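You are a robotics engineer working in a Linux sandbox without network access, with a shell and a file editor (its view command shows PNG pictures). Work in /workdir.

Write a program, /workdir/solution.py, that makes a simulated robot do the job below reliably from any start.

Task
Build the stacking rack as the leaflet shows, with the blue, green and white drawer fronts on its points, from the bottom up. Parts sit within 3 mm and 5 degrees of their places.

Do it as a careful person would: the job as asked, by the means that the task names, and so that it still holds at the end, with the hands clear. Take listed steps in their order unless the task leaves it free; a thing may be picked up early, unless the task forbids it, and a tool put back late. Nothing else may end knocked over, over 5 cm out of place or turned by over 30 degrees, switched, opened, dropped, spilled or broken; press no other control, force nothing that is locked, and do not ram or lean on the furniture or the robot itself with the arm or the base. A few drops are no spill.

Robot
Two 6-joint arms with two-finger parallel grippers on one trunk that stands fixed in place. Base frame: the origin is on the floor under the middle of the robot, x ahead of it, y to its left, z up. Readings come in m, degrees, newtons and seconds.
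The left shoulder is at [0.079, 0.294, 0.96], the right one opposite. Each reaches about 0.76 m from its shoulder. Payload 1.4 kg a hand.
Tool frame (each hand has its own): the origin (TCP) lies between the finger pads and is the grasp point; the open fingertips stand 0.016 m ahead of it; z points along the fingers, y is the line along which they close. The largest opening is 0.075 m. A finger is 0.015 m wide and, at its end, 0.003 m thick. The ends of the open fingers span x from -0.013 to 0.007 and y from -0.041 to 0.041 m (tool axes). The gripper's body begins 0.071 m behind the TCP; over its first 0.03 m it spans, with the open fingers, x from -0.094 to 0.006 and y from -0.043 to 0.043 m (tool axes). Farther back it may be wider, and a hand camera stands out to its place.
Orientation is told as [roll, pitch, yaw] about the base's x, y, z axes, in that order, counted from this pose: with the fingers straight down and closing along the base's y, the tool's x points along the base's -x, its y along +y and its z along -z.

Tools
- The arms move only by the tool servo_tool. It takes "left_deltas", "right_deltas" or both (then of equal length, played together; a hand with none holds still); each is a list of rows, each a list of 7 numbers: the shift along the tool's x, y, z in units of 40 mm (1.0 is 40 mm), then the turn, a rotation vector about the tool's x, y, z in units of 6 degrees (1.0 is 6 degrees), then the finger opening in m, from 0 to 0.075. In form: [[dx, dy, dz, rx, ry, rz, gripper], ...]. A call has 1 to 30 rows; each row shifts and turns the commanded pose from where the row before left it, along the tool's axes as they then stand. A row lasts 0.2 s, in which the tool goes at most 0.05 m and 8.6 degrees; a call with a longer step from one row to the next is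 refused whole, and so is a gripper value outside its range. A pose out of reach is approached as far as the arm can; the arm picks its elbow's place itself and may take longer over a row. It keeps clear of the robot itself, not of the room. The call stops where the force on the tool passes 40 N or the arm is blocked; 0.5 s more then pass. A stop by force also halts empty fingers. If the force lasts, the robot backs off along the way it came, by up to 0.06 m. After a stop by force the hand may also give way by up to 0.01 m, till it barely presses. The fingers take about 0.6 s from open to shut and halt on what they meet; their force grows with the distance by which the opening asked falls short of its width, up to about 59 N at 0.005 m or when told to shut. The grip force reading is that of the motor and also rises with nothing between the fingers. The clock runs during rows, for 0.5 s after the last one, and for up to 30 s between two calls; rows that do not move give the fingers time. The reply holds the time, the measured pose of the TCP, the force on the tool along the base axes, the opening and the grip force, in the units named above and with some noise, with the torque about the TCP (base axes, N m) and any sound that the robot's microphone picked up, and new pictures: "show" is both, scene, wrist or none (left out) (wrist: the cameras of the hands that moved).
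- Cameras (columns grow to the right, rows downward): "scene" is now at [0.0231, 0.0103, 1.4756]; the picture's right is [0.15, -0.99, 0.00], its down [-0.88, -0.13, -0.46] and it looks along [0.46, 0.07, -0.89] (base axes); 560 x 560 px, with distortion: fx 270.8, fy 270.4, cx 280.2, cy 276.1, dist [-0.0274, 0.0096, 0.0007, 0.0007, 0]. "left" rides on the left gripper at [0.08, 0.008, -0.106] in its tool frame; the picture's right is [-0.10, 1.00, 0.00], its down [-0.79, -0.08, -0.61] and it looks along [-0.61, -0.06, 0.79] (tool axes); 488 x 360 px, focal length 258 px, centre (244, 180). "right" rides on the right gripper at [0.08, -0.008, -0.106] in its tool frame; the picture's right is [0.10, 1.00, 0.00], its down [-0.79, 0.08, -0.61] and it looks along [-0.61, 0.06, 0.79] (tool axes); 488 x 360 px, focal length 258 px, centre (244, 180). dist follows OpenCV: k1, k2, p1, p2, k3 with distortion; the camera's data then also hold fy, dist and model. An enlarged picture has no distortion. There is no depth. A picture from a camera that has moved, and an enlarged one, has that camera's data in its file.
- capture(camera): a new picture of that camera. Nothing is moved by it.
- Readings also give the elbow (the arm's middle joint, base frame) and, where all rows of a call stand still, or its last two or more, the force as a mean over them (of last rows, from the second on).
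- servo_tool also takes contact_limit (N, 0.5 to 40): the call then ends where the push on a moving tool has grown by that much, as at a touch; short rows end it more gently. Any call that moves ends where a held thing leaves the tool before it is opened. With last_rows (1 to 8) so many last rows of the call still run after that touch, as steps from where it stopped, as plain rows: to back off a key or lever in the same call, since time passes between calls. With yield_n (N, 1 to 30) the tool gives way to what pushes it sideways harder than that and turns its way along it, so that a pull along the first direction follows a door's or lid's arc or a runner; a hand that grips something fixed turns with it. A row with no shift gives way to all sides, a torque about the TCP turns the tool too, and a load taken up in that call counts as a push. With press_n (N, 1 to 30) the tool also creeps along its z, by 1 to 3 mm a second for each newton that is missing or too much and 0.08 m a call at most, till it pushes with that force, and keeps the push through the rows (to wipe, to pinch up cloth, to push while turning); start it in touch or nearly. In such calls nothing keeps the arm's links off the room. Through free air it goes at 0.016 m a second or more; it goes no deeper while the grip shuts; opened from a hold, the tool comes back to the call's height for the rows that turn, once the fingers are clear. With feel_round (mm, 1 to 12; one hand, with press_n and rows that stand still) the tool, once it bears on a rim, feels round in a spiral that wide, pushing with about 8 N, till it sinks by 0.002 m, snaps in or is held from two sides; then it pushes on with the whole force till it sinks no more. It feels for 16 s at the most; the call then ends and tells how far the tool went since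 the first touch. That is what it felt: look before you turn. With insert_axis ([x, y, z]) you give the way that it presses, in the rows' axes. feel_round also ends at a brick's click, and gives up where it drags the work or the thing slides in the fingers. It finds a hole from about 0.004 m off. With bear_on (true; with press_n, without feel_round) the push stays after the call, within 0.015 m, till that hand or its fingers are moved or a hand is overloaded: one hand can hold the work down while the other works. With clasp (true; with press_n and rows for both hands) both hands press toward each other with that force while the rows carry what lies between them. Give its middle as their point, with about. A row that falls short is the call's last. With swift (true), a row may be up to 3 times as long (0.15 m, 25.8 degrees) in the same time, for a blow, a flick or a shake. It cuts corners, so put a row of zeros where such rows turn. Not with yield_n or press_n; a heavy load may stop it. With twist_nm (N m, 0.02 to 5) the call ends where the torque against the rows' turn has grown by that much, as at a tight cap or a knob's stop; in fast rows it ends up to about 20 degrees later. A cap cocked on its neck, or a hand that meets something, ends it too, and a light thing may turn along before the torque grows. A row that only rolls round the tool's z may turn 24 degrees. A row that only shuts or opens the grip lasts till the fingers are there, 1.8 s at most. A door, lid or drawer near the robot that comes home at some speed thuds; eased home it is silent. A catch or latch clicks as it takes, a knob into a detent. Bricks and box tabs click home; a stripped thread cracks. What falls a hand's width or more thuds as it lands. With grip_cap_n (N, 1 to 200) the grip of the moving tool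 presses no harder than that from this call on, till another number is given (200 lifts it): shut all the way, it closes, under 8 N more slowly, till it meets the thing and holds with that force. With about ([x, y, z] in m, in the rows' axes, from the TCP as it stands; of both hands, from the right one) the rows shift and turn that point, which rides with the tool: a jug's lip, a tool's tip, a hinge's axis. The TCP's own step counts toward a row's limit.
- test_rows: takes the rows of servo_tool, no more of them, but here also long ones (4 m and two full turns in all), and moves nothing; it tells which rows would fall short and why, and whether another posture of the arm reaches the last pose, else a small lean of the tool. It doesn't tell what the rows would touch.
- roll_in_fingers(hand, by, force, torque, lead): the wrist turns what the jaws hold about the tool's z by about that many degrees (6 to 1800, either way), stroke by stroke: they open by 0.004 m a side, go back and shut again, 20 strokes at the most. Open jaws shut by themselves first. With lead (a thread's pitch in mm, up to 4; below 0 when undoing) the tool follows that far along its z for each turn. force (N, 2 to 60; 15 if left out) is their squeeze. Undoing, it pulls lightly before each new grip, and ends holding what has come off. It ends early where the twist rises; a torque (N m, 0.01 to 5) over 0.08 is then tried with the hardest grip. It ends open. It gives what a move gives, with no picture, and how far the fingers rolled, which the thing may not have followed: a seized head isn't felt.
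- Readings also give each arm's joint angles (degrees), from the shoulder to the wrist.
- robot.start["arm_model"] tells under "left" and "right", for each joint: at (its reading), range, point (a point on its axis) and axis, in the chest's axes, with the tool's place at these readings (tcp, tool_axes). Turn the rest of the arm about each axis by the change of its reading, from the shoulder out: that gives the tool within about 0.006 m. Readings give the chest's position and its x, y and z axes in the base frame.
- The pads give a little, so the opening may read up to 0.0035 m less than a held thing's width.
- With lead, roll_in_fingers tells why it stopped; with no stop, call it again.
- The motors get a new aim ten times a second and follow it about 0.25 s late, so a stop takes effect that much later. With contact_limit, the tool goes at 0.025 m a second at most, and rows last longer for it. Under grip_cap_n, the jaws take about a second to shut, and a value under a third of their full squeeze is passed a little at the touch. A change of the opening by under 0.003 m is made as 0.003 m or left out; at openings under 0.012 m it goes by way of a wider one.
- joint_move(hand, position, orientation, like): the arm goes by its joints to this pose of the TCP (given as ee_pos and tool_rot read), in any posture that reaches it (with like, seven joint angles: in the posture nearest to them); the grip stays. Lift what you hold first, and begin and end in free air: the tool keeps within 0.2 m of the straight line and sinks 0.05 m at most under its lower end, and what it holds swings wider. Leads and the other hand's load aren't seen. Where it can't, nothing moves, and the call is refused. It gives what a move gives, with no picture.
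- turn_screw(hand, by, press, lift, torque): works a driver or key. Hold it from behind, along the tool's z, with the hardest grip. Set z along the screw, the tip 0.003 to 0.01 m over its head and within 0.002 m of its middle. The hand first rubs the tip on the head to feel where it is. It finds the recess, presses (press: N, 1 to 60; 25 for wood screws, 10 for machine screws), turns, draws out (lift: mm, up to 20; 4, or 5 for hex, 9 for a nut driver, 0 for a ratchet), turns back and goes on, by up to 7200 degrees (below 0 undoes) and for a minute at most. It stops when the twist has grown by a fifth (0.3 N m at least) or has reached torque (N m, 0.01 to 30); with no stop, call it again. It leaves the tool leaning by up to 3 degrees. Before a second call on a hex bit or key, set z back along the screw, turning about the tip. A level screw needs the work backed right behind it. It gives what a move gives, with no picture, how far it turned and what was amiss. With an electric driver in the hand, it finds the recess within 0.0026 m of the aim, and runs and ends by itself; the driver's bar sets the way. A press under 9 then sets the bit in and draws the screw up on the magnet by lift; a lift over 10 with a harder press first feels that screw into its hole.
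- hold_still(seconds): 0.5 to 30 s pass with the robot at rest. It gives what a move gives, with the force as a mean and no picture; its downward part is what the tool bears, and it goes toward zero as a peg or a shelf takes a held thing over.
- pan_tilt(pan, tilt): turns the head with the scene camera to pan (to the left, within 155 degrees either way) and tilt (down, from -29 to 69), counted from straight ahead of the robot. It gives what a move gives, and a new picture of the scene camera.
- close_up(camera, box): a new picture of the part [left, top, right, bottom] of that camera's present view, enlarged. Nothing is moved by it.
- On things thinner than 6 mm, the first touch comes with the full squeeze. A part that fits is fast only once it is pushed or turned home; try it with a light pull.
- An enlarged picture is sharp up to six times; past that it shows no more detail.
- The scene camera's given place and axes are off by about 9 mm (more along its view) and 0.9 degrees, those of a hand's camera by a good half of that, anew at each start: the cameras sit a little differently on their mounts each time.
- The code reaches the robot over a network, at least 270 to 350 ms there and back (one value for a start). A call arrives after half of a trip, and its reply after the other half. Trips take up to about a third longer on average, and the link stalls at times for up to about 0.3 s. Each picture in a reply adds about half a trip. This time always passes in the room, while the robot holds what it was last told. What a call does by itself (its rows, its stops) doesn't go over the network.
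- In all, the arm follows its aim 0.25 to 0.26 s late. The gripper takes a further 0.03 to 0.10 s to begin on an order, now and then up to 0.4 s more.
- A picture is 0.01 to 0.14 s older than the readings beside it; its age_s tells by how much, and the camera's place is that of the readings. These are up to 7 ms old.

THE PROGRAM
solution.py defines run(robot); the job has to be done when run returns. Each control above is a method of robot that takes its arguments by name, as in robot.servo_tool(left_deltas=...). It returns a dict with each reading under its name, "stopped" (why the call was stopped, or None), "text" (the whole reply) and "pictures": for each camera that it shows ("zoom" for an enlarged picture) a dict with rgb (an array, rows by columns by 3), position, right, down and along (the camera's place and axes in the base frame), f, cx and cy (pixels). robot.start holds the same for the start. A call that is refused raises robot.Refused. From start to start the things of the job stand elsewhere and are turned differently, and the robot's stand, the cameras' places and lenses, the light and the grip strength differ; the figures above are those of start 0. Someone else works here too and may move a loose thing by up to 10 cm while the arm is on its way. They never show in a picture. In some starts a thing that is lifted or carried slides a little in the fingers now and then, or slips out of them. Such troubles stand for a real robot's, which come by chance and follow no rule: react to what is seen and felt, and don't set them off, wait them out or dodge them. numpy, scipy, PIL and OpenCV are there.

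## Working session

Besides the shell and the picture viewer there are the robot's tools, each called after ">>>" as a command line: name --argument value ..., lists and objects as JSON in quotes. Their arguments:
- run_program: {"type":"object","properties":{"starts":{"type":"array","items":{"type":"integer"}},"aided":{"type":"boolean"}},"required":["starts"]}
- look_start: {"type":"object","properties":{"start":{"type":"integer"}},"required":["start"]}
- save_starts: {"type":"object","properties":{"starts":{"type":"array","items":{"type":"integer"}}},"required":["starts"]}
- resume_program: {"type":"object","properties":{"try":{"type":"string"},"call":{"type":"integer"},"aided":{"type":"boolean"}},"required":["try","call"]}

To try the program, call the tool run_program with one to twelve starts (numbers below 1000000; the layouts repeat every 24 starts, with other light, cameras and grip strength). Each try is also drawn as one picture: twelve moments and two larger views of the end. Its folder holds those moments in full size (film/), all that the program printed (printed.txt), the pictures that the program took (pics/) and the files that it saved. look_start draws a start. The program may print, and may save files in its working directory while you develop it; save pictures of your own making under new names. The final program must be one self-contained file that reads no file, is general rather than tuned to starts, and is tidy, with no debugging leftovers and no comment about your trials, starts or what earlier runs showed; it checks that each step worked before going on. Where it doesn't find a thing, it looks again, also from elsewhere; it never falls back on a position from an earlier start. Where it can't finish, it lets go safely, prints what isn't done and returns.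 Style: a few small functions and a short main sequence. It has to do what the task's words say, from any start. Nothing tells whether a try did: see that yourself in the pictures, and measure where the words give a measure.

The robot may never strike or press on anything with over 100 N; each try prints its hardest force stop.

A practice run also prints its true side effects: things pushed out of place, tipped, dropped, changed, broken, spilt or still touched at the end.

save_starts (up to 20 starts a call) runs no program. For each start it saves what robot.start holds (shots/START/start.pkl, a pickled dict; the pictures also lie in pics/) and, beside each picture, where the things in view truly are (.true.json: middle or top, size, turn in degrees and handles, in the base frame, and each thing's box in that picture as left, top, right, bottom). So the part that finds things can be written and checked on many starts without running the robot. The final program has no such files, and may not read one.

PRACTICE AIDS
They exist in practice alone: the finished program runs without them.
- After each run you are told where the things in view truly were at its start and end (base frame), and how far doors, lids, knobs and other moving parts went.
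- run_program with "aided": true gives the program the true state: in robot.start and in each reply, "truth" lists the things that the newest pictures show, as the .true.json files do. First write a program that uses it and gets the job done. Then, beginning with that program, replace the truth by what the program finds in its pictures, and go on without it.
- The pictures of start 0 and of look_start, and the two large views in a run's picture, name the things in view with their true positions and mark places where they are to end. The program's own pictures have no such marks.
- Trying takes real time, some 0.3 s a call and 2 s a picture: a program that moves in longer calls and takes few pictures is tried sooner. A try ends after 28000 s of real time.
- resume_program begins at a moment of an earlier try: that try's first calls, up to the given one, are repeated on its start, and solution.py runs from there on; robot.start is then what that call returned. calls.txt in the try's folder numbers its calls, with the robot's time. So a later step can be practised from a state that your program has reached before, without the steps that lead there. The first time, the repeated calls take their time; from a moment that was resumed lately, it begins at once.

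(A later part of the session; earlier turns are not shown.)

View /workdir/v/a.png

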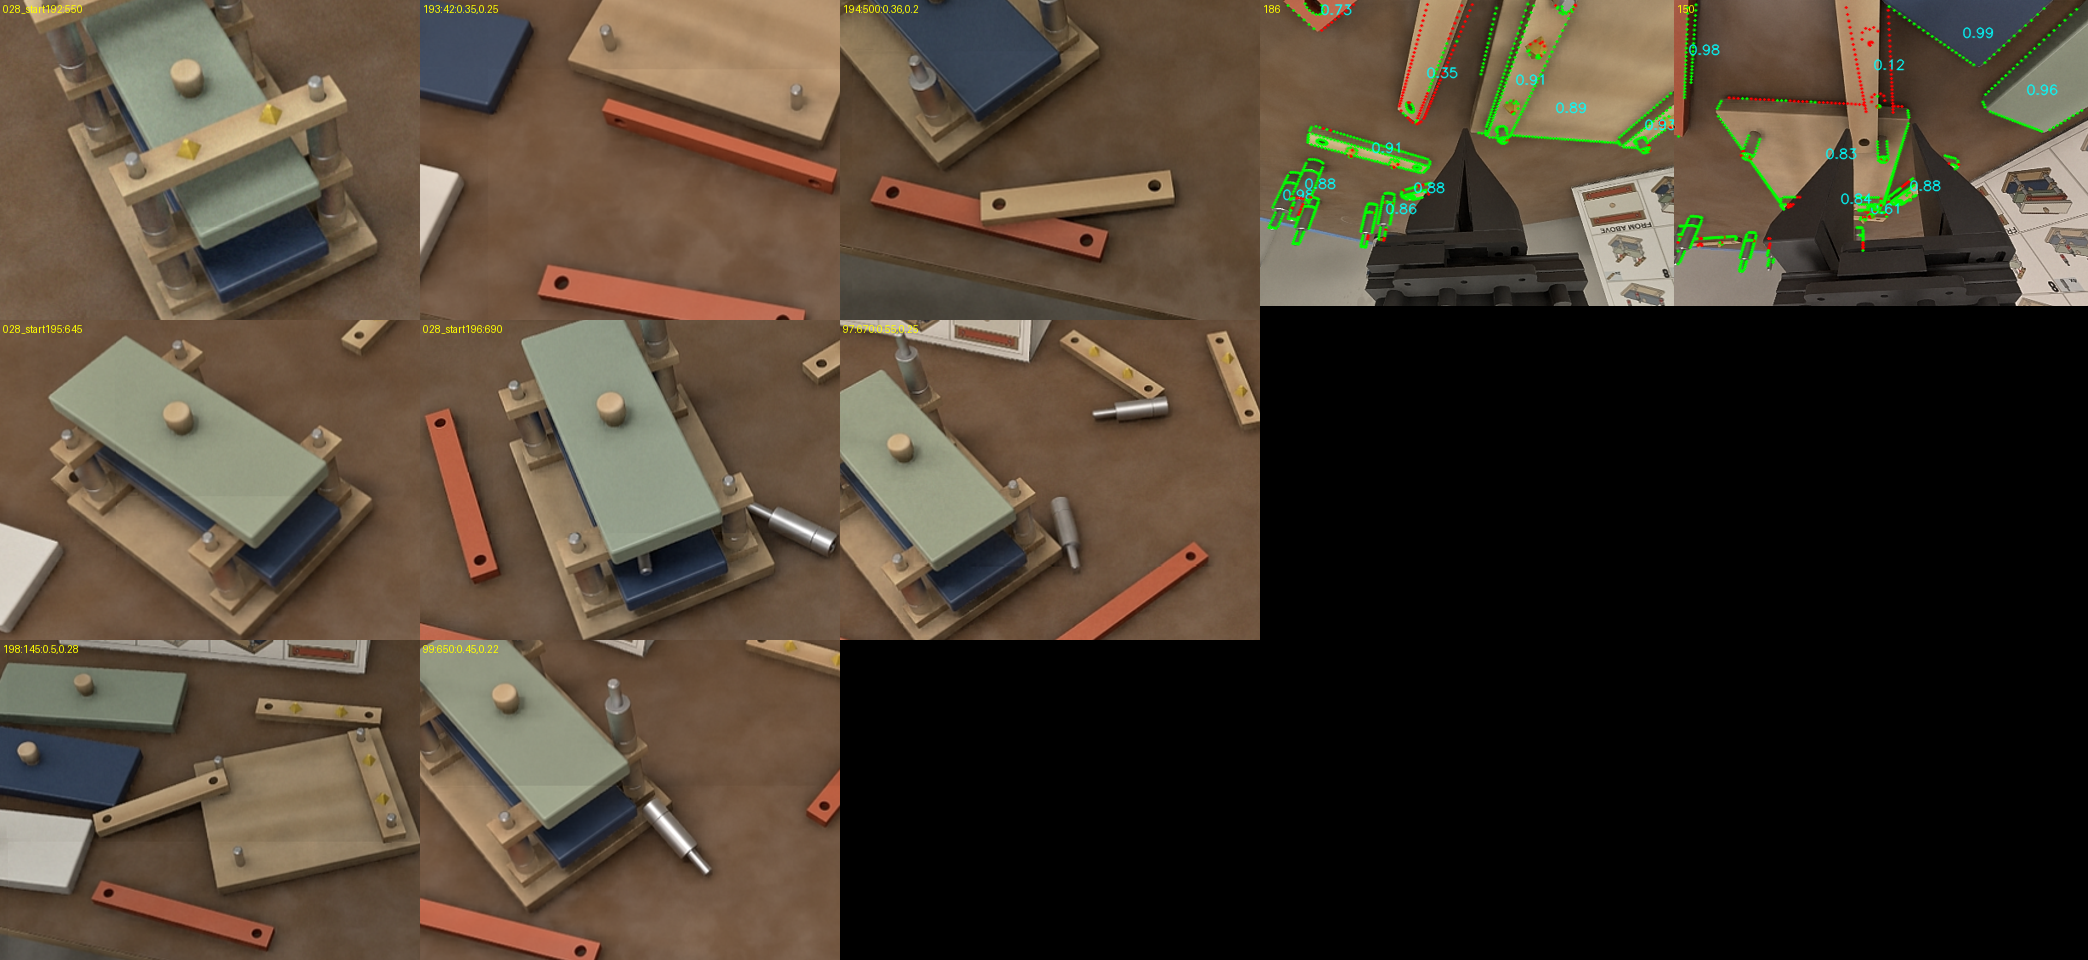

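```bash
cd /workdir; wc -l src/*.py; cat src/a_geometry.py src/b_shapes.py src/c_filter.py
```

```text
   141 src/a_geometry.py
   101 src/b_shapes.py
   146 src/c_filter.py
   126 src/d_vision.py
   122 src/e_world.py
   172 src/f_survey.py
   243 src/g_arm.py
   251 src/h_plan.py
   245 src/i_hands.py
   474 src/j_job.py
  2021 total
"""Builds the stacking rack: rails, drawer fronts, posts and ties, in the leaflet's order.

One Kalman filter holds the poses of the parts, the cameras' places and the arms' errors, and is
fed by matching the parts' edges in the pictures. A planner picks grips, resting places and paths
that are in reach and clear of everything, and each move is checked by sight.
"""
import collections
import contextlib
import functools
import itertools

import cv2
import numpy as np
from scipy.ndimage import gaussian_filter1d
from scipy.spatial.transform import Rotation
from scipy.stats import siegelslopes

cv2.setNumThreads(1)
MM, DEG = 0.001, np.pi / 180
X, Y, Z = np.eye(3)


class Trouble(Exception):
    """A step did not work."""


# ---------------------------------------------------------------- poses

def shift(x=0.0, y=0.0, z=0.0):
    x, y, z = np.broadcast_arrays(x, y, z)
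    pose = np.tile(np.eye(4), x.shape + (1, 1))
    pose[..., 0, 3], pose[..., 1, 3], pose[..., 2, 3] = x, y, z
    return pose


def turn(axis, angle):
    """Rotation about the x (0), y (1) or z (2) axis."""
    i, j = (axis + 1) % 3, (axis + 2) % 3
    pose = np.tile(np.eye(4), np.shape(angle) + (1, 1))
    pose[..., i, i] = pose[..., j, j] = np.cos(angle)
    pose[..., j, i] = np.sin(angle)
    pose[..., i, j] = -pose[..., j, i]
    return pose


def from_step(step):
    """The pose that a shift and a rotation vector stand for."""
    pose = shift(*step[:3])
    pose[:3, :3] = Rotation.from_rotvec(np.array(step[3:])).as_matrix()
    return pose


def to_step(pose):
    return np.r_[pose[:3, 3], Rotation.from_matrix(pose[:3, :3]).as_rotvec()]


def invert(pose):
    return np.linalg.inv(pose)


def apply(pose, points):
    return points @ np.swapaxes(pose[..., :3, :3], -1, -2) + pose[..., None, :3, 3]


def upright(pose):
    return shift(*pose[:3, 3])


def bearing(vectors):
    return np.arctan2(vectors[..., 1], vectors[..., 0])


def adjoint(pose):
    """Carries a small motion from the pose's own axes to its parent's."""
    out = np.zeros((6, 6))
    out[:3, :3] = out[3:, 3:] = pose[:3, :3]
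    out[:3, 3:] = np.cross(pose[:3, 3], pose[:3, :3].T).T
    return out


def norm(vectors):
    return np.sqrt(np.einsum('...i,...i', vectors, vectors))


def unit(vectors):
    return vectors / np.maximum(norm(vectors), 1e-12)[..., None]


def spread(x, y, z, rx, ry, rz):
    """Covariance of a pose, from deviations in mm and degrees."""
    return np.diag(np.r_[np.array([x, y, z]) * MM, np.array([rx, ry, rz]) * DEG] ** 2)


# ---------------------------------------------------------------- kinematics

class Linkage:
    """An arm's ideal geometry: base turn, three pitch joints, side tilt and roll."""

    def __init__(self, model, chest):
        hub, shoulder, _, elbow, wrist, side, _ = np.array(model['point']) + chest
        axes, at = np.array(model['axis']), np.array(model['at']) * DEG
        self.hub = np.r_[hub[:2], shoulder[2]]
        self.neck = norm(shoulder - self.hub)
        self.upper, self.fore = norm(elbow - shoulder), norm(wrist - elbow)
        self.bend = at[3] - np.arccos(unit(elbow - shoulder) @ unit(wrist - elbow))
        centre = side - axes[5] * (axes[5] @ (side - wrist))
        self.drop = norm(centre - wrist)
        self.hand = np.array(model['tool_axes']) @ (np.array(model['tcp']) + chest - centre)
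        ranges = np.array(model['range'])[[0, 1, 3, 4, 5, 6]] * DEG
        ranges[0], ranges[2, 0], ranges[4] = (-2.0, 2.0), self.bend, ranges[4] - np.pi / 2
        self.low, self.high = ranges.T

    def frames(self, q):
        """The six joints' frames and the tool's, for any array of joint angles."""
        q = np.moveaxis(q, -1, 0)
        return list(itertools.accumulate([
            shift(*self.hub) @ turn(2, q[0]), shift(self.neck) @ turn(1, q[1]),
            shift(z=self.upper) @ turn(1, q[2] - self.bend), shift(z=self.fore) @ turn(1, q[3] + self.bend),
            shift(z=self.drop) @ turn(0, q[4]), turn(2, q[5]), shift(*self.hand)], np.matmul))

    def forward(self, q):
        return self.frames(q)[-1]

    def screws(self, q):
        """The motion of the tool that each joint causes, one column a joint."""
        return np.array([adjoint(f)[:, 3 + a] for f, a in zip(self.frames(q), (2, 1, 1, 1, 0, 2))]).T

    def inverse(self, pose):
        """Joint angles with the elbow up; a pose too far away gives an elbow beyond straight."""
        rot = pose[..., :3, :3]
        x, y, z = np.moveaxis(pose[..., :3, 3] - rot @ self.hand - self.hub, -1, 0)
        heading = np.arctan2(y, x)
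        c, s = np.cos(heading), np.sin(heading)
        across = c[..., None] * rot[..., 1, :] - s[..., None] * rot[..., 0, :]
        pitch = np.arctan2(c * rot[..., 0, 2] + s * rot[..., 1, 2], rot[..., 2, 2]) % (2 * np.pi)
        out, up = np.hypot(x, y) - self.neck - self.drop * np.sin(pitch), z - self.drop * np.cos(pitch)
        stretch = (out ** 2 + up ** 2 - self.upper ** 2 - self.fore ** 2) / (2 * self.upper * self.fore)
        elbow = np.arccos(np.clip(stretch, -1, 1)) - np.arccosh(np.clip(stretch, 1, 3))
        lean = np.arctan2(out, up) - np.arctan2(self.fore * np.sin(elbow), self.upper + self.fore * np.cos(elbow))
        return np.stack([heading, lean, elbow + self.bend, pitch - lean - elbow - self.bend,
                         np.arcsin(np.clip(-across[..., 2], -1, 1)), np.arctan2(across[..., 0], across[..., 1])], -1)


# ---------------------------------------------------------------- the parts' shapes (mm)
# An edge is sampled in rows of: point, tangent, the normals of its two faces, and a radius that
# is not zero only where it is the outline of a round surface, whose place depends on the view.
# A solid is a row of: centre, half sizes, and the radius that rounds it as seen from above.

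def edge_line(a, b, normal_a=0 * Z, normal_b=0 * Z):
    count = max(2, int(norm(np.subtract(b, a)) / 4))
    points = np.linspace(a, b, count + 2)[1:-1]
    return np.c_[points * MM, np.tile(np.r_[unit(np.subtract(b, a)), normal_a, normal_b, 0], (count, 1))]


def rounded(edges, radius):
    """The outlines of the surfaces that lie at the radius around the edges."""
    return [edge + side * radius * MM * np.eye(13)[12] for edge in edges for side in (-1, 1)]


def frustum_edges(foot, top):
    """The edges between two four-cornered outlines that run anticlockwise."""
    foot, top = np.array(foot, float), np.array(top, float)
    sides = unit(np.cross(np.roll(foot, -1, 0) - foot, top - foot))
    return [edge for i in range(4) for edge in (edge_line(foot[i - 1], foot[i], -Z, sides[i - 1]),
                                                edge_line(top[i - 1], top[i], Z, sides[i - 1]),
                                                edge_line(foot[i], top[i], sides[i - 1], sides[i]))]


def slab_edges(length, width, height, inset=0.0):
    corners = np.array([[1, 1, 0], [-1, 1, 0], [-1, -1, 0], [1, -1, 0]]) * [length / 2 - inset, width / 2 - inset, 0]
    return frustum_edges(corners + inset * Z, corners + (height - inset) * Z)


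def ring_edge(x, y, z, radius, slope_a, slope_b):
    """A circle between two faces; a slope is the angle of a face's normal above the horizon."""
    angles = np.linspace(0, 2 * np.pi, int(8 + 1.6 * radius), endpoint=False)
    out = np.c_[np.cos(angles), np.sin(angles), 0 * angles]
    normals = [out * np.cos(slope * DEG) + Z * np.sin(slope * DEG) for slope in (slope_a, slope_b)]
    return np.c_[(out * radius + [x, y, z]) * MM, np.cross(Z, out), normals[0], normals[1], 0 * angles]


def barrel_edges(x, y, low, high, radius):
    return rounded([edge_line((x, y, low), (x, y, high))], radius)


def pin_edges(x, y, low, high):
    return [*barrel_edges(x, y, low, high - 2, 5), ring_edge(x, y, high - 1.7, 5, 0, 45),
            ring_edge(x, y, high, 3.3, 90, 90)]


def point_edges(x):
    corners = np.array([X, Y, -X, -Y])
    return frustum_edges(8.1 * corners + [x, 0, 12], 1.7 * corners + [x, 0, 22])


def hole_edges(x):
    return [ring_edge(x, 0, 12, 5.4, 90, 90), ring_edge(x, 0, 0, 5.4, -90, -90)]


def slab(length, width, height):
    return [0, 0, height / 2, length / 2, width / 2, height / 2, 0]


def rod(x, y, low, high, radius):
    return [x, y, (low + high) / 2, 0, 0, (high - low) / 2, radius]


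class Shape:
    """The solids and edges of a kind of part, and balls that cover its body."""

    def __init__(self, solids, edges):
        self.solids, self.edges = np.array(solids) * MM, np.concatenate(edges)
        half = self.solids[0, 3:5] + self.solids[0, 6]
        counts = np.ceil(half / (15 * MM)).astype(int)
        x, y = (np.linspace(-1, 1, 2 * n + 1)[1::2] * size for n, size in zip(counts, half))
        z = np.arange(6 * MM, 2 * self.solids[0, 5], 26 * MM)
        self.ground = np.array([[*centre, (half / counts).max()] for centre in itertools.product(x, y, z)])


def tipped(axis, angle, middle, height):
    """The pose of a part that has tipped over about the axis, with its middle at that height."""
    return shift(z=height * MM) @ turn(axis, angle * DEG) @ shift(z=-middle * MM)


PINS = [(x, y) for x in (-85, 85) for y in (-64, 64)]
POINTS = (-28.5, 28.5)
SHAPES = {
    'base': Shape([slab(230, 176, 20), *(rod(x, y, 20, 48, 5) for x, y in PINS)],
                  [*rounded(slab_edges(230, 176, 20, 2), 2), *(edge for x, y in PINS for edge in pin_edges(x, y, 20, 48))]),
    'rail': Shape([slab(158, 26, 12), *(rod(x, 0, 12, 22, 5) for x in POINTS)],
                  [*slab_edges(158, 26, 12), *hole_edges(-64), *hole_edges(64),
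                   *(edge for x in POINTS for edge in point_edges(x))]),
    'tie': Shape([slab(200, 25, 12)], [*slab_edges(200, 25, 12), *hole_edges(-85), *hole_edges(85)]),
    'post': Shape([rod(0, 0, 0, 62, 11), rod(0, 0, 62, 90, 5)],
                  [*barrel_edges(0, 0, 0, 62, 11), ring_edge(0, 0, 0, 11, -90, 0), ring_edge(0, 0, 19, 11, 0, 0),
                   ring_edge(0, 0, 62, 11, 0, 90), *pin_edges(0, 0, 62, 90)]),
    'front': Shape([slab(240, 90, 18), rod(0, 0, 18, 42, 11)],
                   [*rounded(slab_edges(240, 90, 18, 2), 2), *rounded([ring_edge(0, 0, 38.2, 7.9, 0, 90)], 3),
                    *barrel_edges(0, 0, 29, 39, 10.9), ring_edge(0, 0, 18, 8, 0, 0)]),
}
TIPPED = {'rail': [tipped(0, angle, 6, 13) for angle in (90, -90, 138.5, -138.5)], 'tie': [tipped(0, 90, 6, 12.5)],
          'post': [tipped(1, angle, 31, 11) for angle in (90, -90)]}


# ---------------------------------------------------------------- what is known, and how well

class Belief:
    """The shared covariance of all unknowns; each unknown owns six numbers of it."""

    def __init__(self):
        self.cov = np.zeros((0, 0))
        self.unknowns = []

    def add(self, unknown, cov):
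        unknown.belief, unknown.slot = self, slice(len(self.cov), len(self.cov) + 6)
        self.unknowns.append(unknown)
        self.cov = np.pad(self.cov, (0, 6))
        self.loosen(unknown, cov)

    def loosen(self, unknown, cov, keep=1.0):
        """Keeps a share of what was known of the unknown, and adds doubt."""
        self.cov[unknown.slot] *= keep
        self.cov[:, unknown.slot] *= keep
        self.cov[unknown.slot, unknown.slot] += cov

    def fuse(self, jacobian, information, pull):
        cross = self.cov @ jacobian.T
        gain = cross @ np.linalg.inv(np.eye(6) + information @ jacobian @ cross)
        self.cov -= gain @ information @ cross.T
        self.cov = (self.cov + self.cov.T) / 2
        for unknown in self.unknowns:
            unknown.correct(gain[unknown.slot] @ pull)


class Angles:
    """Six unknown joint errors."""

    def __init__(self, belief, cov):
        self.value = np.zeros(6)
        belief.add(self, cov)

    def correct(self, step):
        self.value = self.value + step


class Frame:
    """An unknown pose, given in its parent's axes."""

    def __init__(self, belief, parent, local, cov):
        self.parent, self.local = parent, local
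        belief.add(self, cov)

    def correct(self, step):
        if step.any():
            self.local = self.local @ from_step(step)

    def pose(self):
        return self.parent.pose() @ self.local if self.parent else self.local

    def jacobian(self):
        """How the unknowns move this frame."""
        out = self.parent.jacobian() if self.parent else np.zeros((6, len(self.belief.cov)))
        out[:, self.slot] += adjoint(self.pose())
        return out

    def carry(self, cov, axes):
        """A covariance that is given at another pose, in this frame's own terms."""
        move = adjoint(invert(self.pose()) @ axes)
        return move @ cov @ move.T

    def attach(self, parent, pose, cov, axes):
        self.parent, self.local = parent, invert(parent.pose()) @ pose
        self.belief.loosen(self, self.carry(cov, axes), keep=0.0)


class Part(Frame):
    """A part of the rack. It is loose, held by an arm, or fitted on the base for a step."""

    def __init__(self, table, name):
        super().__init__(table.belief, table, np.eye(4), np.zeros((6, 6)))
        self.name, self.kind = name, name.split()[-1]
        self.shape = SHAPES[self.kind]
        self.found, self.step, self.misses, self.laid = False, None, 0, False

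    def placed(self):
        return self.shape, self.pose()

    def planned(self):
        """The same, but a fitted part counts as right in its seat; the fingers can nudge it that far."""
        return self.shape, self.parent.pose() @ self.step.seat if self.step else self.pose()

    def ends(self, pose):
        return apply(pose, np.outer([-0.8, 0.8], X) * self.shape.solids[0, 3])

    def tipped(self):
        return bool(self.pose()[2, 2] < 0.5)

    def lost(self):
        return not self.step and (self.misses > 1 or not self.found)

    def slides(self):
        """Whether it lies on something with no pin or finger to hold it."""
        return type(self.parent) in (Frame, Part) and (self.kind == 'front' or not self.step)

    def doubt(self, cov):
        """A covariance that is given in upright axes, in the part's own terms."""
        return self.carry(cov, upright(self.pose()))


class Solids:
    """The solids of some shapes, at their poses."""

    def __init__(self, placed):
        placed = list(placed)
        self.poses = np.array([pose @ shift(*row[:3]) for shape, pose in placed for row in shape.solids]).reshape(-1, 4, 4)
        self.sizes = np.array([row[3:] for shape, _ in placed for row in shape.solids]).reshape(-1, 4)

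    def distance(self, points, limit):
        """Signed distance from each point to the nearest solid, up to the limit."""
        flat = points.reshape(-1, 3)
        best = np.full(len(flat), limit)
        for pose, size in zip(self.poses, self.sizes):
            reach = np.abs(pose[:3, :3]) @ (size[:3] + size[3] * (X + Y)) + limit
            near = np.flatnonzero(np.abs(flat[:, 2] - pose[2, 3]) < reach[2])
            near = near[(np.abs(flat[near, :2] - pose[:2, 3]) < reach[:2]).all(1)]
            if len(near):
                x, y, z = (np.abs((flat[near] - pose[:3, 3]) @ pose[:3, :3]) - size[:3]).T
                best[near] = np.minimum(best[near], corner_distance(corner_distance(x, y) - size[3], z))
        return best.reshape(points.shape[:-1])

    def hide(self, eye, points):
        """Which points lie behind a solid, as seen from the eye."""
        hidden = np.zeros(len(points), bool)
        for pose, size in zip(self.poses, self.sizes):
            start, rays = (eye - pose[:3, 3]) @ pose[:3, :3], (points - eye) @ pose[:3, :3] + 1e-12
            half = size[:3] + size[3] * (X + Y) - 0.8 * MM
            a, b = (-half - start) / rays, (half - start) / rays
            enter, leave = np.minimum(a, b).max(1).clip(0), np.maximum(a, b).min(1).clip(None, 1)
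            hit = enter < leave
            if size[3] and hit.any():
                nearest = np.clip(-(rays[:, :2] @ start[:2]) / norm(rays[:, :2]) ** 2, enter, leave)
                hit &= norm(start[:2] + nearest[:, None] * rays[:, :2]) < half[0]
            hidden |= hit
        return hidden


def corner_distance(a, b):
    return np.hypot(np.maximum(a, 0), np.maximum(b, 0)) + np.minimum(np.maximum(a, b), 0)
```

```bash
cd /workdir; cat src/d_vision.py src/e_world.py
```

```text
# ---------------------------------------------------------------- matching edges

class View:
    """A pinhole picture and the frame of the camera that took it."""

    def __init__(self, picture, camera):
        self.rgb, self.camera, self.f = np.ascontiguousarray(picture['rgb']), camera, picture['f']
        self.centre = np.array([picture['cx'], picture['cy']]) - 0.5
        self.size = np.array(self.rgb.shape[1::-1])
        sample = self.rgb[::4, ::4]
        mix = np.array([[1, 1, 1], [3, 0, -3], [-2, 4, -2]]) / (3 * np.median(sample[sample > 0]))
        self.colour = cv2.transform(self.rgb.astype(np.float32), mix.astype(np.float32))
        self.faint, self.gaps = self.find_edges()

    def find_edges(self):
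        """The contrast that counts as an edge, and for eight directions the way to the nearest one."""
        smooth = cv2.GaussianBlur(self.colour, (0, 0), 0.8)
        dx, dy = (cv2.Sobel(smooth, -1, *order, scale=1 / 8) for order in ((1, 0), (0, 1)))
        xx, yy, xy = (np.einsum('ijk,ijk->ij', a, b) for a, b in ((dx, dx), (dy, dy), (dx, dy)))
        strength, angle = np.sqrt(xx + yy), np.arctan2(2 * xy, xx - yy) / 2
        faint = max(0.012, 2.2 * float(np.percentile(strength[::3, ::3][strength[::3, ::3] > 0], 35)))
        gradient = [(np.minimum(strength / faint, 200) * 100 * f(angle)).astype(np.int16) for f in (np.cos, np.sin)]
        ridge = cv2.Canny(*gradient, 100, 160, L2gradient=True) > 0
        gaps = []
        for direction in np.arange(8) * np.pi / 8:
            along = ridge.copy()
            along[ridge] = np.abs(np.cos(angle[ridge] - direction)) > 0.92
            gap = cv2.distanceTransform((~along).astype(np.uint8), cv2.DIST_L2, 3)
            gaps.append(np.minimum(4 * gap, 255).astype(np.uint8))
        return faint, np.array(gaps)

    def project(self, local):
        """Pixels of points that are given in the camera's axes."""
        return local[..., :2] / np.maximum(local[..., 2:], 1e-3) * self.f + self.centre

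    def shows(self, pixels, border=4):
        return ((pixels > border) & (pixels < self.size - 1 - border)).all(-1)

    def outline(self, shape, pose, solids, balls):
        """Points and tangents, in the shape's axes, of its edges that this view should show."""
        eye = self.camera.pose()
        points, tangents, normal_a, normal_b, radius = np.split(shape.edges, [3, 6, 9, 12], 1)
        sight = (invert(pose) @ eye)[:3, 3] - points
        offsets = radius * unit(np.cross(tangents, sight))
        points, normals = points + offsets, np.array([normal_a, normal_b])
        widths = (normals * sight).sum(-1) * self.f * 10 * MM / norm(sight) ** 2
        keep = np.where(radius[:, 0], ((normals * offsets).sum(-1) >= 0).all(0), widths.max(0) > 2)
        keep &= ~((widths > 0.4) & (widths < 2)).any(0)
        keep &= norm(np.cross(tangents, unit(sight))) > 0.3
        world = apply(pose, points)
        keep &= self.shows(self.project(apply(invert(eye), world)))
        keep[keep] = ~solids.hide(eye[:3, 3], world[keep])
        if keep.any() and len(balls):
            rays, offsets = world[keep] - eye[:3, 3], balls[:, :3] - eye[:3, 3]
            nearest = np.clip(rays @ offsets.T / norm(rays)[:, None] ** 2, 0, 1)
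            keep[keep] = (norm(nearest[..., None] * rays[:, None] - offsets) > balls[:, 3] + 2 * MM).all(1)
        return points[keep], tangents[keep]

    def linearise(self, pose, points, tangents):
        """Pixels, edge normals, and how a small motion of the pose moves the pixels."""
        relative = invert(self.camera.pose()) @ pose
        local = apply(relative, points)
        lens = np.zeros((len(points), 2, 3))
        lens[:, 0, 0] = lens[:, 1, 1] = 1
        lens[:, :, 2] = -local[:, :2] / local[:, 2:]
        lens = lens * (self.f / local[:, 2, None, None]) @ relative[:3, :3]
        normals = unit(np.einsum('ijk,ik->ij', lens, tangents))[:, ::-1] * [1, -1]
        return self.project(local), normals, np.concatenate([lens, np.cross(points[:, None], lens)], 2)

    def search(self, pose, points, tangents, cov):
        """The motion of the pose, within the covariance, that best lays the points on edges."""
        every = 1 + len(points) // 120
        pixels, normals, slopes = self.linearise(pose, points[::every], tangents[::every])
        root = np.linalg.cholesky(cov + 1e-14 * np.eye(6))
        slopes = slopes @ root
        gram = np.einsum('ijk,ijl->kl', slopes, slopes) / len(slopes)
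        reach = np.sqrt(np.trace(gram))
        if reach < 1.0:
            return np.zeros(6)
        directions = np.round(np.arctan2(normals[:, 1], normals[:, 0]) / np.pi * 8).astype(int) % 8
        random = np.random.default_rng(0)
        tries = random.standard_normal((int(np.clip(200 * reach, 300, 3000)), 6)) * 1.2
        tries[0] = 0
        for blur in np.geomspace(max(reach / 3, 1.2), 1.0, 2 + int(1.5 * np.log2(reach))):
            moved = (pixels + 0.5).astype(np.float32) + (tries @ slopes.reshape(-1, 6).T).reshape(len(tries), -1, 2)
            u, v = (np.clip(moved[..., i], 0, self.size[i] - 1).astype(np.int32) for i in (0, 1))
            closeness = np.exp(-0.5 * (np.arange(256) / 4 / blur) ** 2)
            scores = closeness[self.gaps[directions, v, u]].mean(1) - 0.004 * norm(tries) ** 2
            best = tries[np.argsort(-scores)[:20]]
            scatter = np.linalg.cholesky(np.linalg.inv(4 * np.eye(6) + 4 * gram / blur ** 2))
            tries = np.r_[best, np.repeat(best, 20, 0) + random.standard_normal((400, 6)) @ scatter.T]
        return root @ best[0]

    def nearest_edges(self, pixels, normals, reach):
        """For each pixel, the way along its normal to the best edge; NaN where there is none."""
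        steps = np.arange(-reach - 2.5, reach + 2.6, 0.5)
        spots = (pixels[:, None, None] + steps[:, None, None] * normals[:, None, None]
                 + np.array([-1.2, 0, 1.2])[:, None] * (normals[:, ::-1] * [1, -1])[:, None, None])
        spots = spots.reshape(len(pixels), -1, 2).astype(np.float32)
        profile = cv2.remap(self.colour, spots, None, cv2.INTER_LINEAR, borderMode=cv2.BORDER_REPLICATE)
        profile = profile.reshape(len(pixels), len(steps), 3, 3).mean(2)
        slope = 2 * norm(gaussian_filter1d(profile, 1.4, axis=1, order=1))
        before, here, after = slope[:, :-2], slope[:, 1:-1], slope[:, 2:]
        peaks = (here > before) & (here >= after) & (here > self.faint) & (np.abs(steps[1:-1]) <= reach)
        ways = steps[1:-1] + 0.25 * (before - after) / np.minimum(before - 2 * here + after, -1e-9)
        best = (peaks * here * np.exp(-(steps[1:-1] / reach) ** 2)).argmax(1)
        return np.where(peaks.any(1), ways[np.arange(len(pixels)), best], np.nan)

    def fit(self, pose, points, tangents, cov, search_cov):
        """Fits the pose to the picture: the share of points on edges, the motion, and its evidence."""
        step = self.search(pose, points, tangents, search_cov)
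        for reach, tolerance in ((3, 1.0), (2, 0.6), (2, 0.5)):
            pixels, normals, slopes = self.linearise(pose @ from_step(step), points, tangents)
            misses = self.nearest_edges(pixels, normals, reach)
            matched = np.isfinite(misses)
            slopes = np.einsum('ij,ijk->ik', normals, slopes)[matched]
            wanted = misses[matched] + slopes @ step
            noise = (0.25 ** 2 + (norm(slopes[:, :3]) * 0.15 * MM) ** 2) * max(3, matched.sum() / 12)
            for _ in range(3):
                weights = 1 / noise / (1 + ((wanted - slopes @ step) / tolerance) ** 2)
                information, pull = (slopes.T * weights) @ slopes, (slopes.T * weights) @ wanted
                step = cov @ np.linalg.solve(np.eye(6) + information @ cov, pull)
        share = np.exp(-0.5 * (wanted - slopes @ step) ** 2).sum() / len(points)
        return share, step, information, pull


# ---------------------------------------------------------------- the table and what is on it

FRONTS = ['blue front', 'green front', 'white front']
STOCK = ['base', *FRONTS, *['tie'] * 2, *['rail'] * 6, *['post'] * 8]
NO_BALLS = np.zeros((0, 4))
BRUSHED = spread(1.8, 1.8, 0, 0, 0, 0.8)
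DRIFT = np.diag((np.array([0.15, 0.15, 0.2, 0.25, 0.25, 0.25]) * DEG) ** 2)     # of the joints' errors with posture
SHOULDERS = np.array([[0.06, -0.3, 0.96], [0.06, 0.3, 0.96]])
CELL = 3 * MM
GRID = np.stack(np.meshgrid(np.arange(0.12, 0.98, CELL), np.arange(-0.75, 1.1, CELL), indexing='ij'), -1)


def cells(points):
    """Index of the grid cells under the points."""
    index = np.round((points[..., :2] - GRID[0, 0]) / CELL).astype(int)
    return tuple(np.moveaxis(np.clip(index, 0, np.array(GRID.shape[:2]) - 1), -1, 0))


class World:
    """The parts, and the work of keeping their poses in step with the pictures."""

    def __init__(self):
        self.belief = Belief()
        self.table = Frame(self.belief, None, shift(z=0.74), spread(0, 0, 10, 0, 0, 0))
        self.parts = [Part(self.table, name) for name in STOCK]
        self.base = self.parts[0]
        self.inland = self.leeway = np.ones(GRID.shape[:2], np.float32)

    def known(self, *but):
        return [part for part in self.parts if part.found and part not in but]

    def missing(self):
        return [part for part in self.parts if not part.found]

    def loose(self, *but):
        return [part for part in self.known(self.base, *but) if not part.step]

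    def plate(self):
        """The rack's topmost plate: the base, or a front on it."""
        fronts = [part for part in self.known() if part.kind == 'front' and part.parent is self.base]
        return max(fronts, key=lambda part: part.pose()[2, 3], default=self.base)

    def solids(self, *but):
        return Solids(part.placed() for part in self.known(*but))

    def clearance(self, balls, solids):
        """The gap around each ball: to the table, the solids, tall strange things and the robot's own body."""
        centres, radii = balls[..., :3], balls[..., 3]
        height = centres[..., 2] - self.table.pose()[2, 3]
        strange = np.hypot(self.leeway[cells(centres)] - 8 * MM, np.maximum(height - 0.35, 0))
        body = norm(centres - np.clip(centres, *SHOULDERS)) - 0.105
        return np.min([height, strange, body, solids.distance(centres, 0.07)], 0) - radii

    def brush(self, balls):
        """Allows for a small shift of each part that the balls may have touched."""
        for part in filter(Part.slides, self.known(self.base)):
            if (Solids([part.placed()]).distance(balls[:, :3], 0.07) - balls[:, 3]).min() < 1.5 * MM:
                self.belief.loosen(part, part.doubt(BRUSHED))

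    def relation(self, view, part):
        """Jacobian and covariance of the part's pose as the camera sees it."""
        jacobian = adjoint(invert(part.pose())) @ (part.jacobian() - view.camera.jacobian())
        return jacobian, jacobian @ self.belief.cov @ jacobian.T

    def register(self, view, outlines, unknown, doubt):
        """Aligns the given parts roughly, all at once. If that goes badly, the unknown may be off by the doubt."""
        if sum(len(points) for points, _ in outlines.values()) < 40:
            return
        lead = min(outlines, key=lambda part: np.trace(self.relation(view, part)[1][:3, :3]))
        moves = {part: invert(lead.pose()) @ part.pose() for part in outlines}
        points = np.concatenate([apply(moves[part], outlines[part][0]) for part in outlines])
        tangents = np.concatenate([outlines[part][1] @ moves[part][:3, :3].T for part in outlines])
        every = 1 + len(points) // 400
        outline = lead.pose(), points[::every], tangents[::every]
        jacobian, cov = self.relation(view, lead)
        share, step = view.fit(*outline, cov, cov)[:2]
        if share < 0.8 and doubt.any():
            cov = cov + jacobian[:, unknown.slot] @ doubt @ jacobian[:, unknown.slot].T
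            wide = view.fit(*outline, cov, cov)
            if wide[0] > max(share + 0.05, 0.55):
                self.belief.loosen(unknown, doubt)
                step = wide[1]
        slopes = view.linearise(*outline)[2]
        gram = np.einsum('ijk,ijl->kl', slopes, slopes) / len(slopes)
        self.belief.fuse(jacobian, gram, gram @ step)

    def align(self, view, part, outline, doubt=None, near=False):
        """Fits one part; if that goes badly, it is sought as far off as the doubt. Gives the share that matched."""
        jacobian, cov = self.relation(view, part)
        share, _, information, pull = view.fit(part.pose(), *outline, cov, spread(2, 2, 2, 1, 1, 1) if near else cov)
        if doubt is None and not near and part.slides() and part is not self.base and len(outline[0]) >= 40:
            doubt = part.doubt(3 * BRUSHED)
        if doubt is not None and share < 0.88:
            wide = view.fit(part.pose(), *outline, cov + doubt, cov + doubt)
            if wide[0] > max(share + 0.08, 0.55):
                self.belief.loosen(part, doubt)
                share, _, information, pull = wide
        if share > 0.4:
            self.belief.fuse(jacobian, information, pull)
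        return share

    def observe(self, view, balls=NO_BALLS, doubts=(), limit=0.5):
        """Updates everything from one picture. Gives the matched share of each part in sight."""
        def outlines(parts):
            solids = self.solids()
            drawn = {part: view.outline(*part.placed(), solids, balls) for part in parts}
            return {part: outline for part, outline in drawn.items() if len(outline[0]) >= 14}

        near = [part for part in self.known() if norm((part.pose() - view.camera.pose())[:3, 3]) < limit]
        resting = outlines(part for part in near if part.parent in (self.table, self.base))
        rack = {part: outline for part, outline in resting.items() if part is self.base or not part.slides()}
        arm = view.camera.parent
        self.register(view, resting, *(arm.drift, 8 * DRIFT) if arm else (view.camera, 0 * DRIFT))
        self.register(view, rack, self.base, 3 * BRUSHED)
        seen = outlines(near)
        order = sorted(seen, key=lambda part: (part in doubts, -len(seen[part][0])))
        shares = {part: self.align(view, part, seen[part], dict(doubts).get(part)) for part in order}
        for part, share in shares.items():
            part.misses = 0 if share > 0.45 else part.misses + (share < 0.3 and len(seen[part][0]) >= 40)
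        return shares
```

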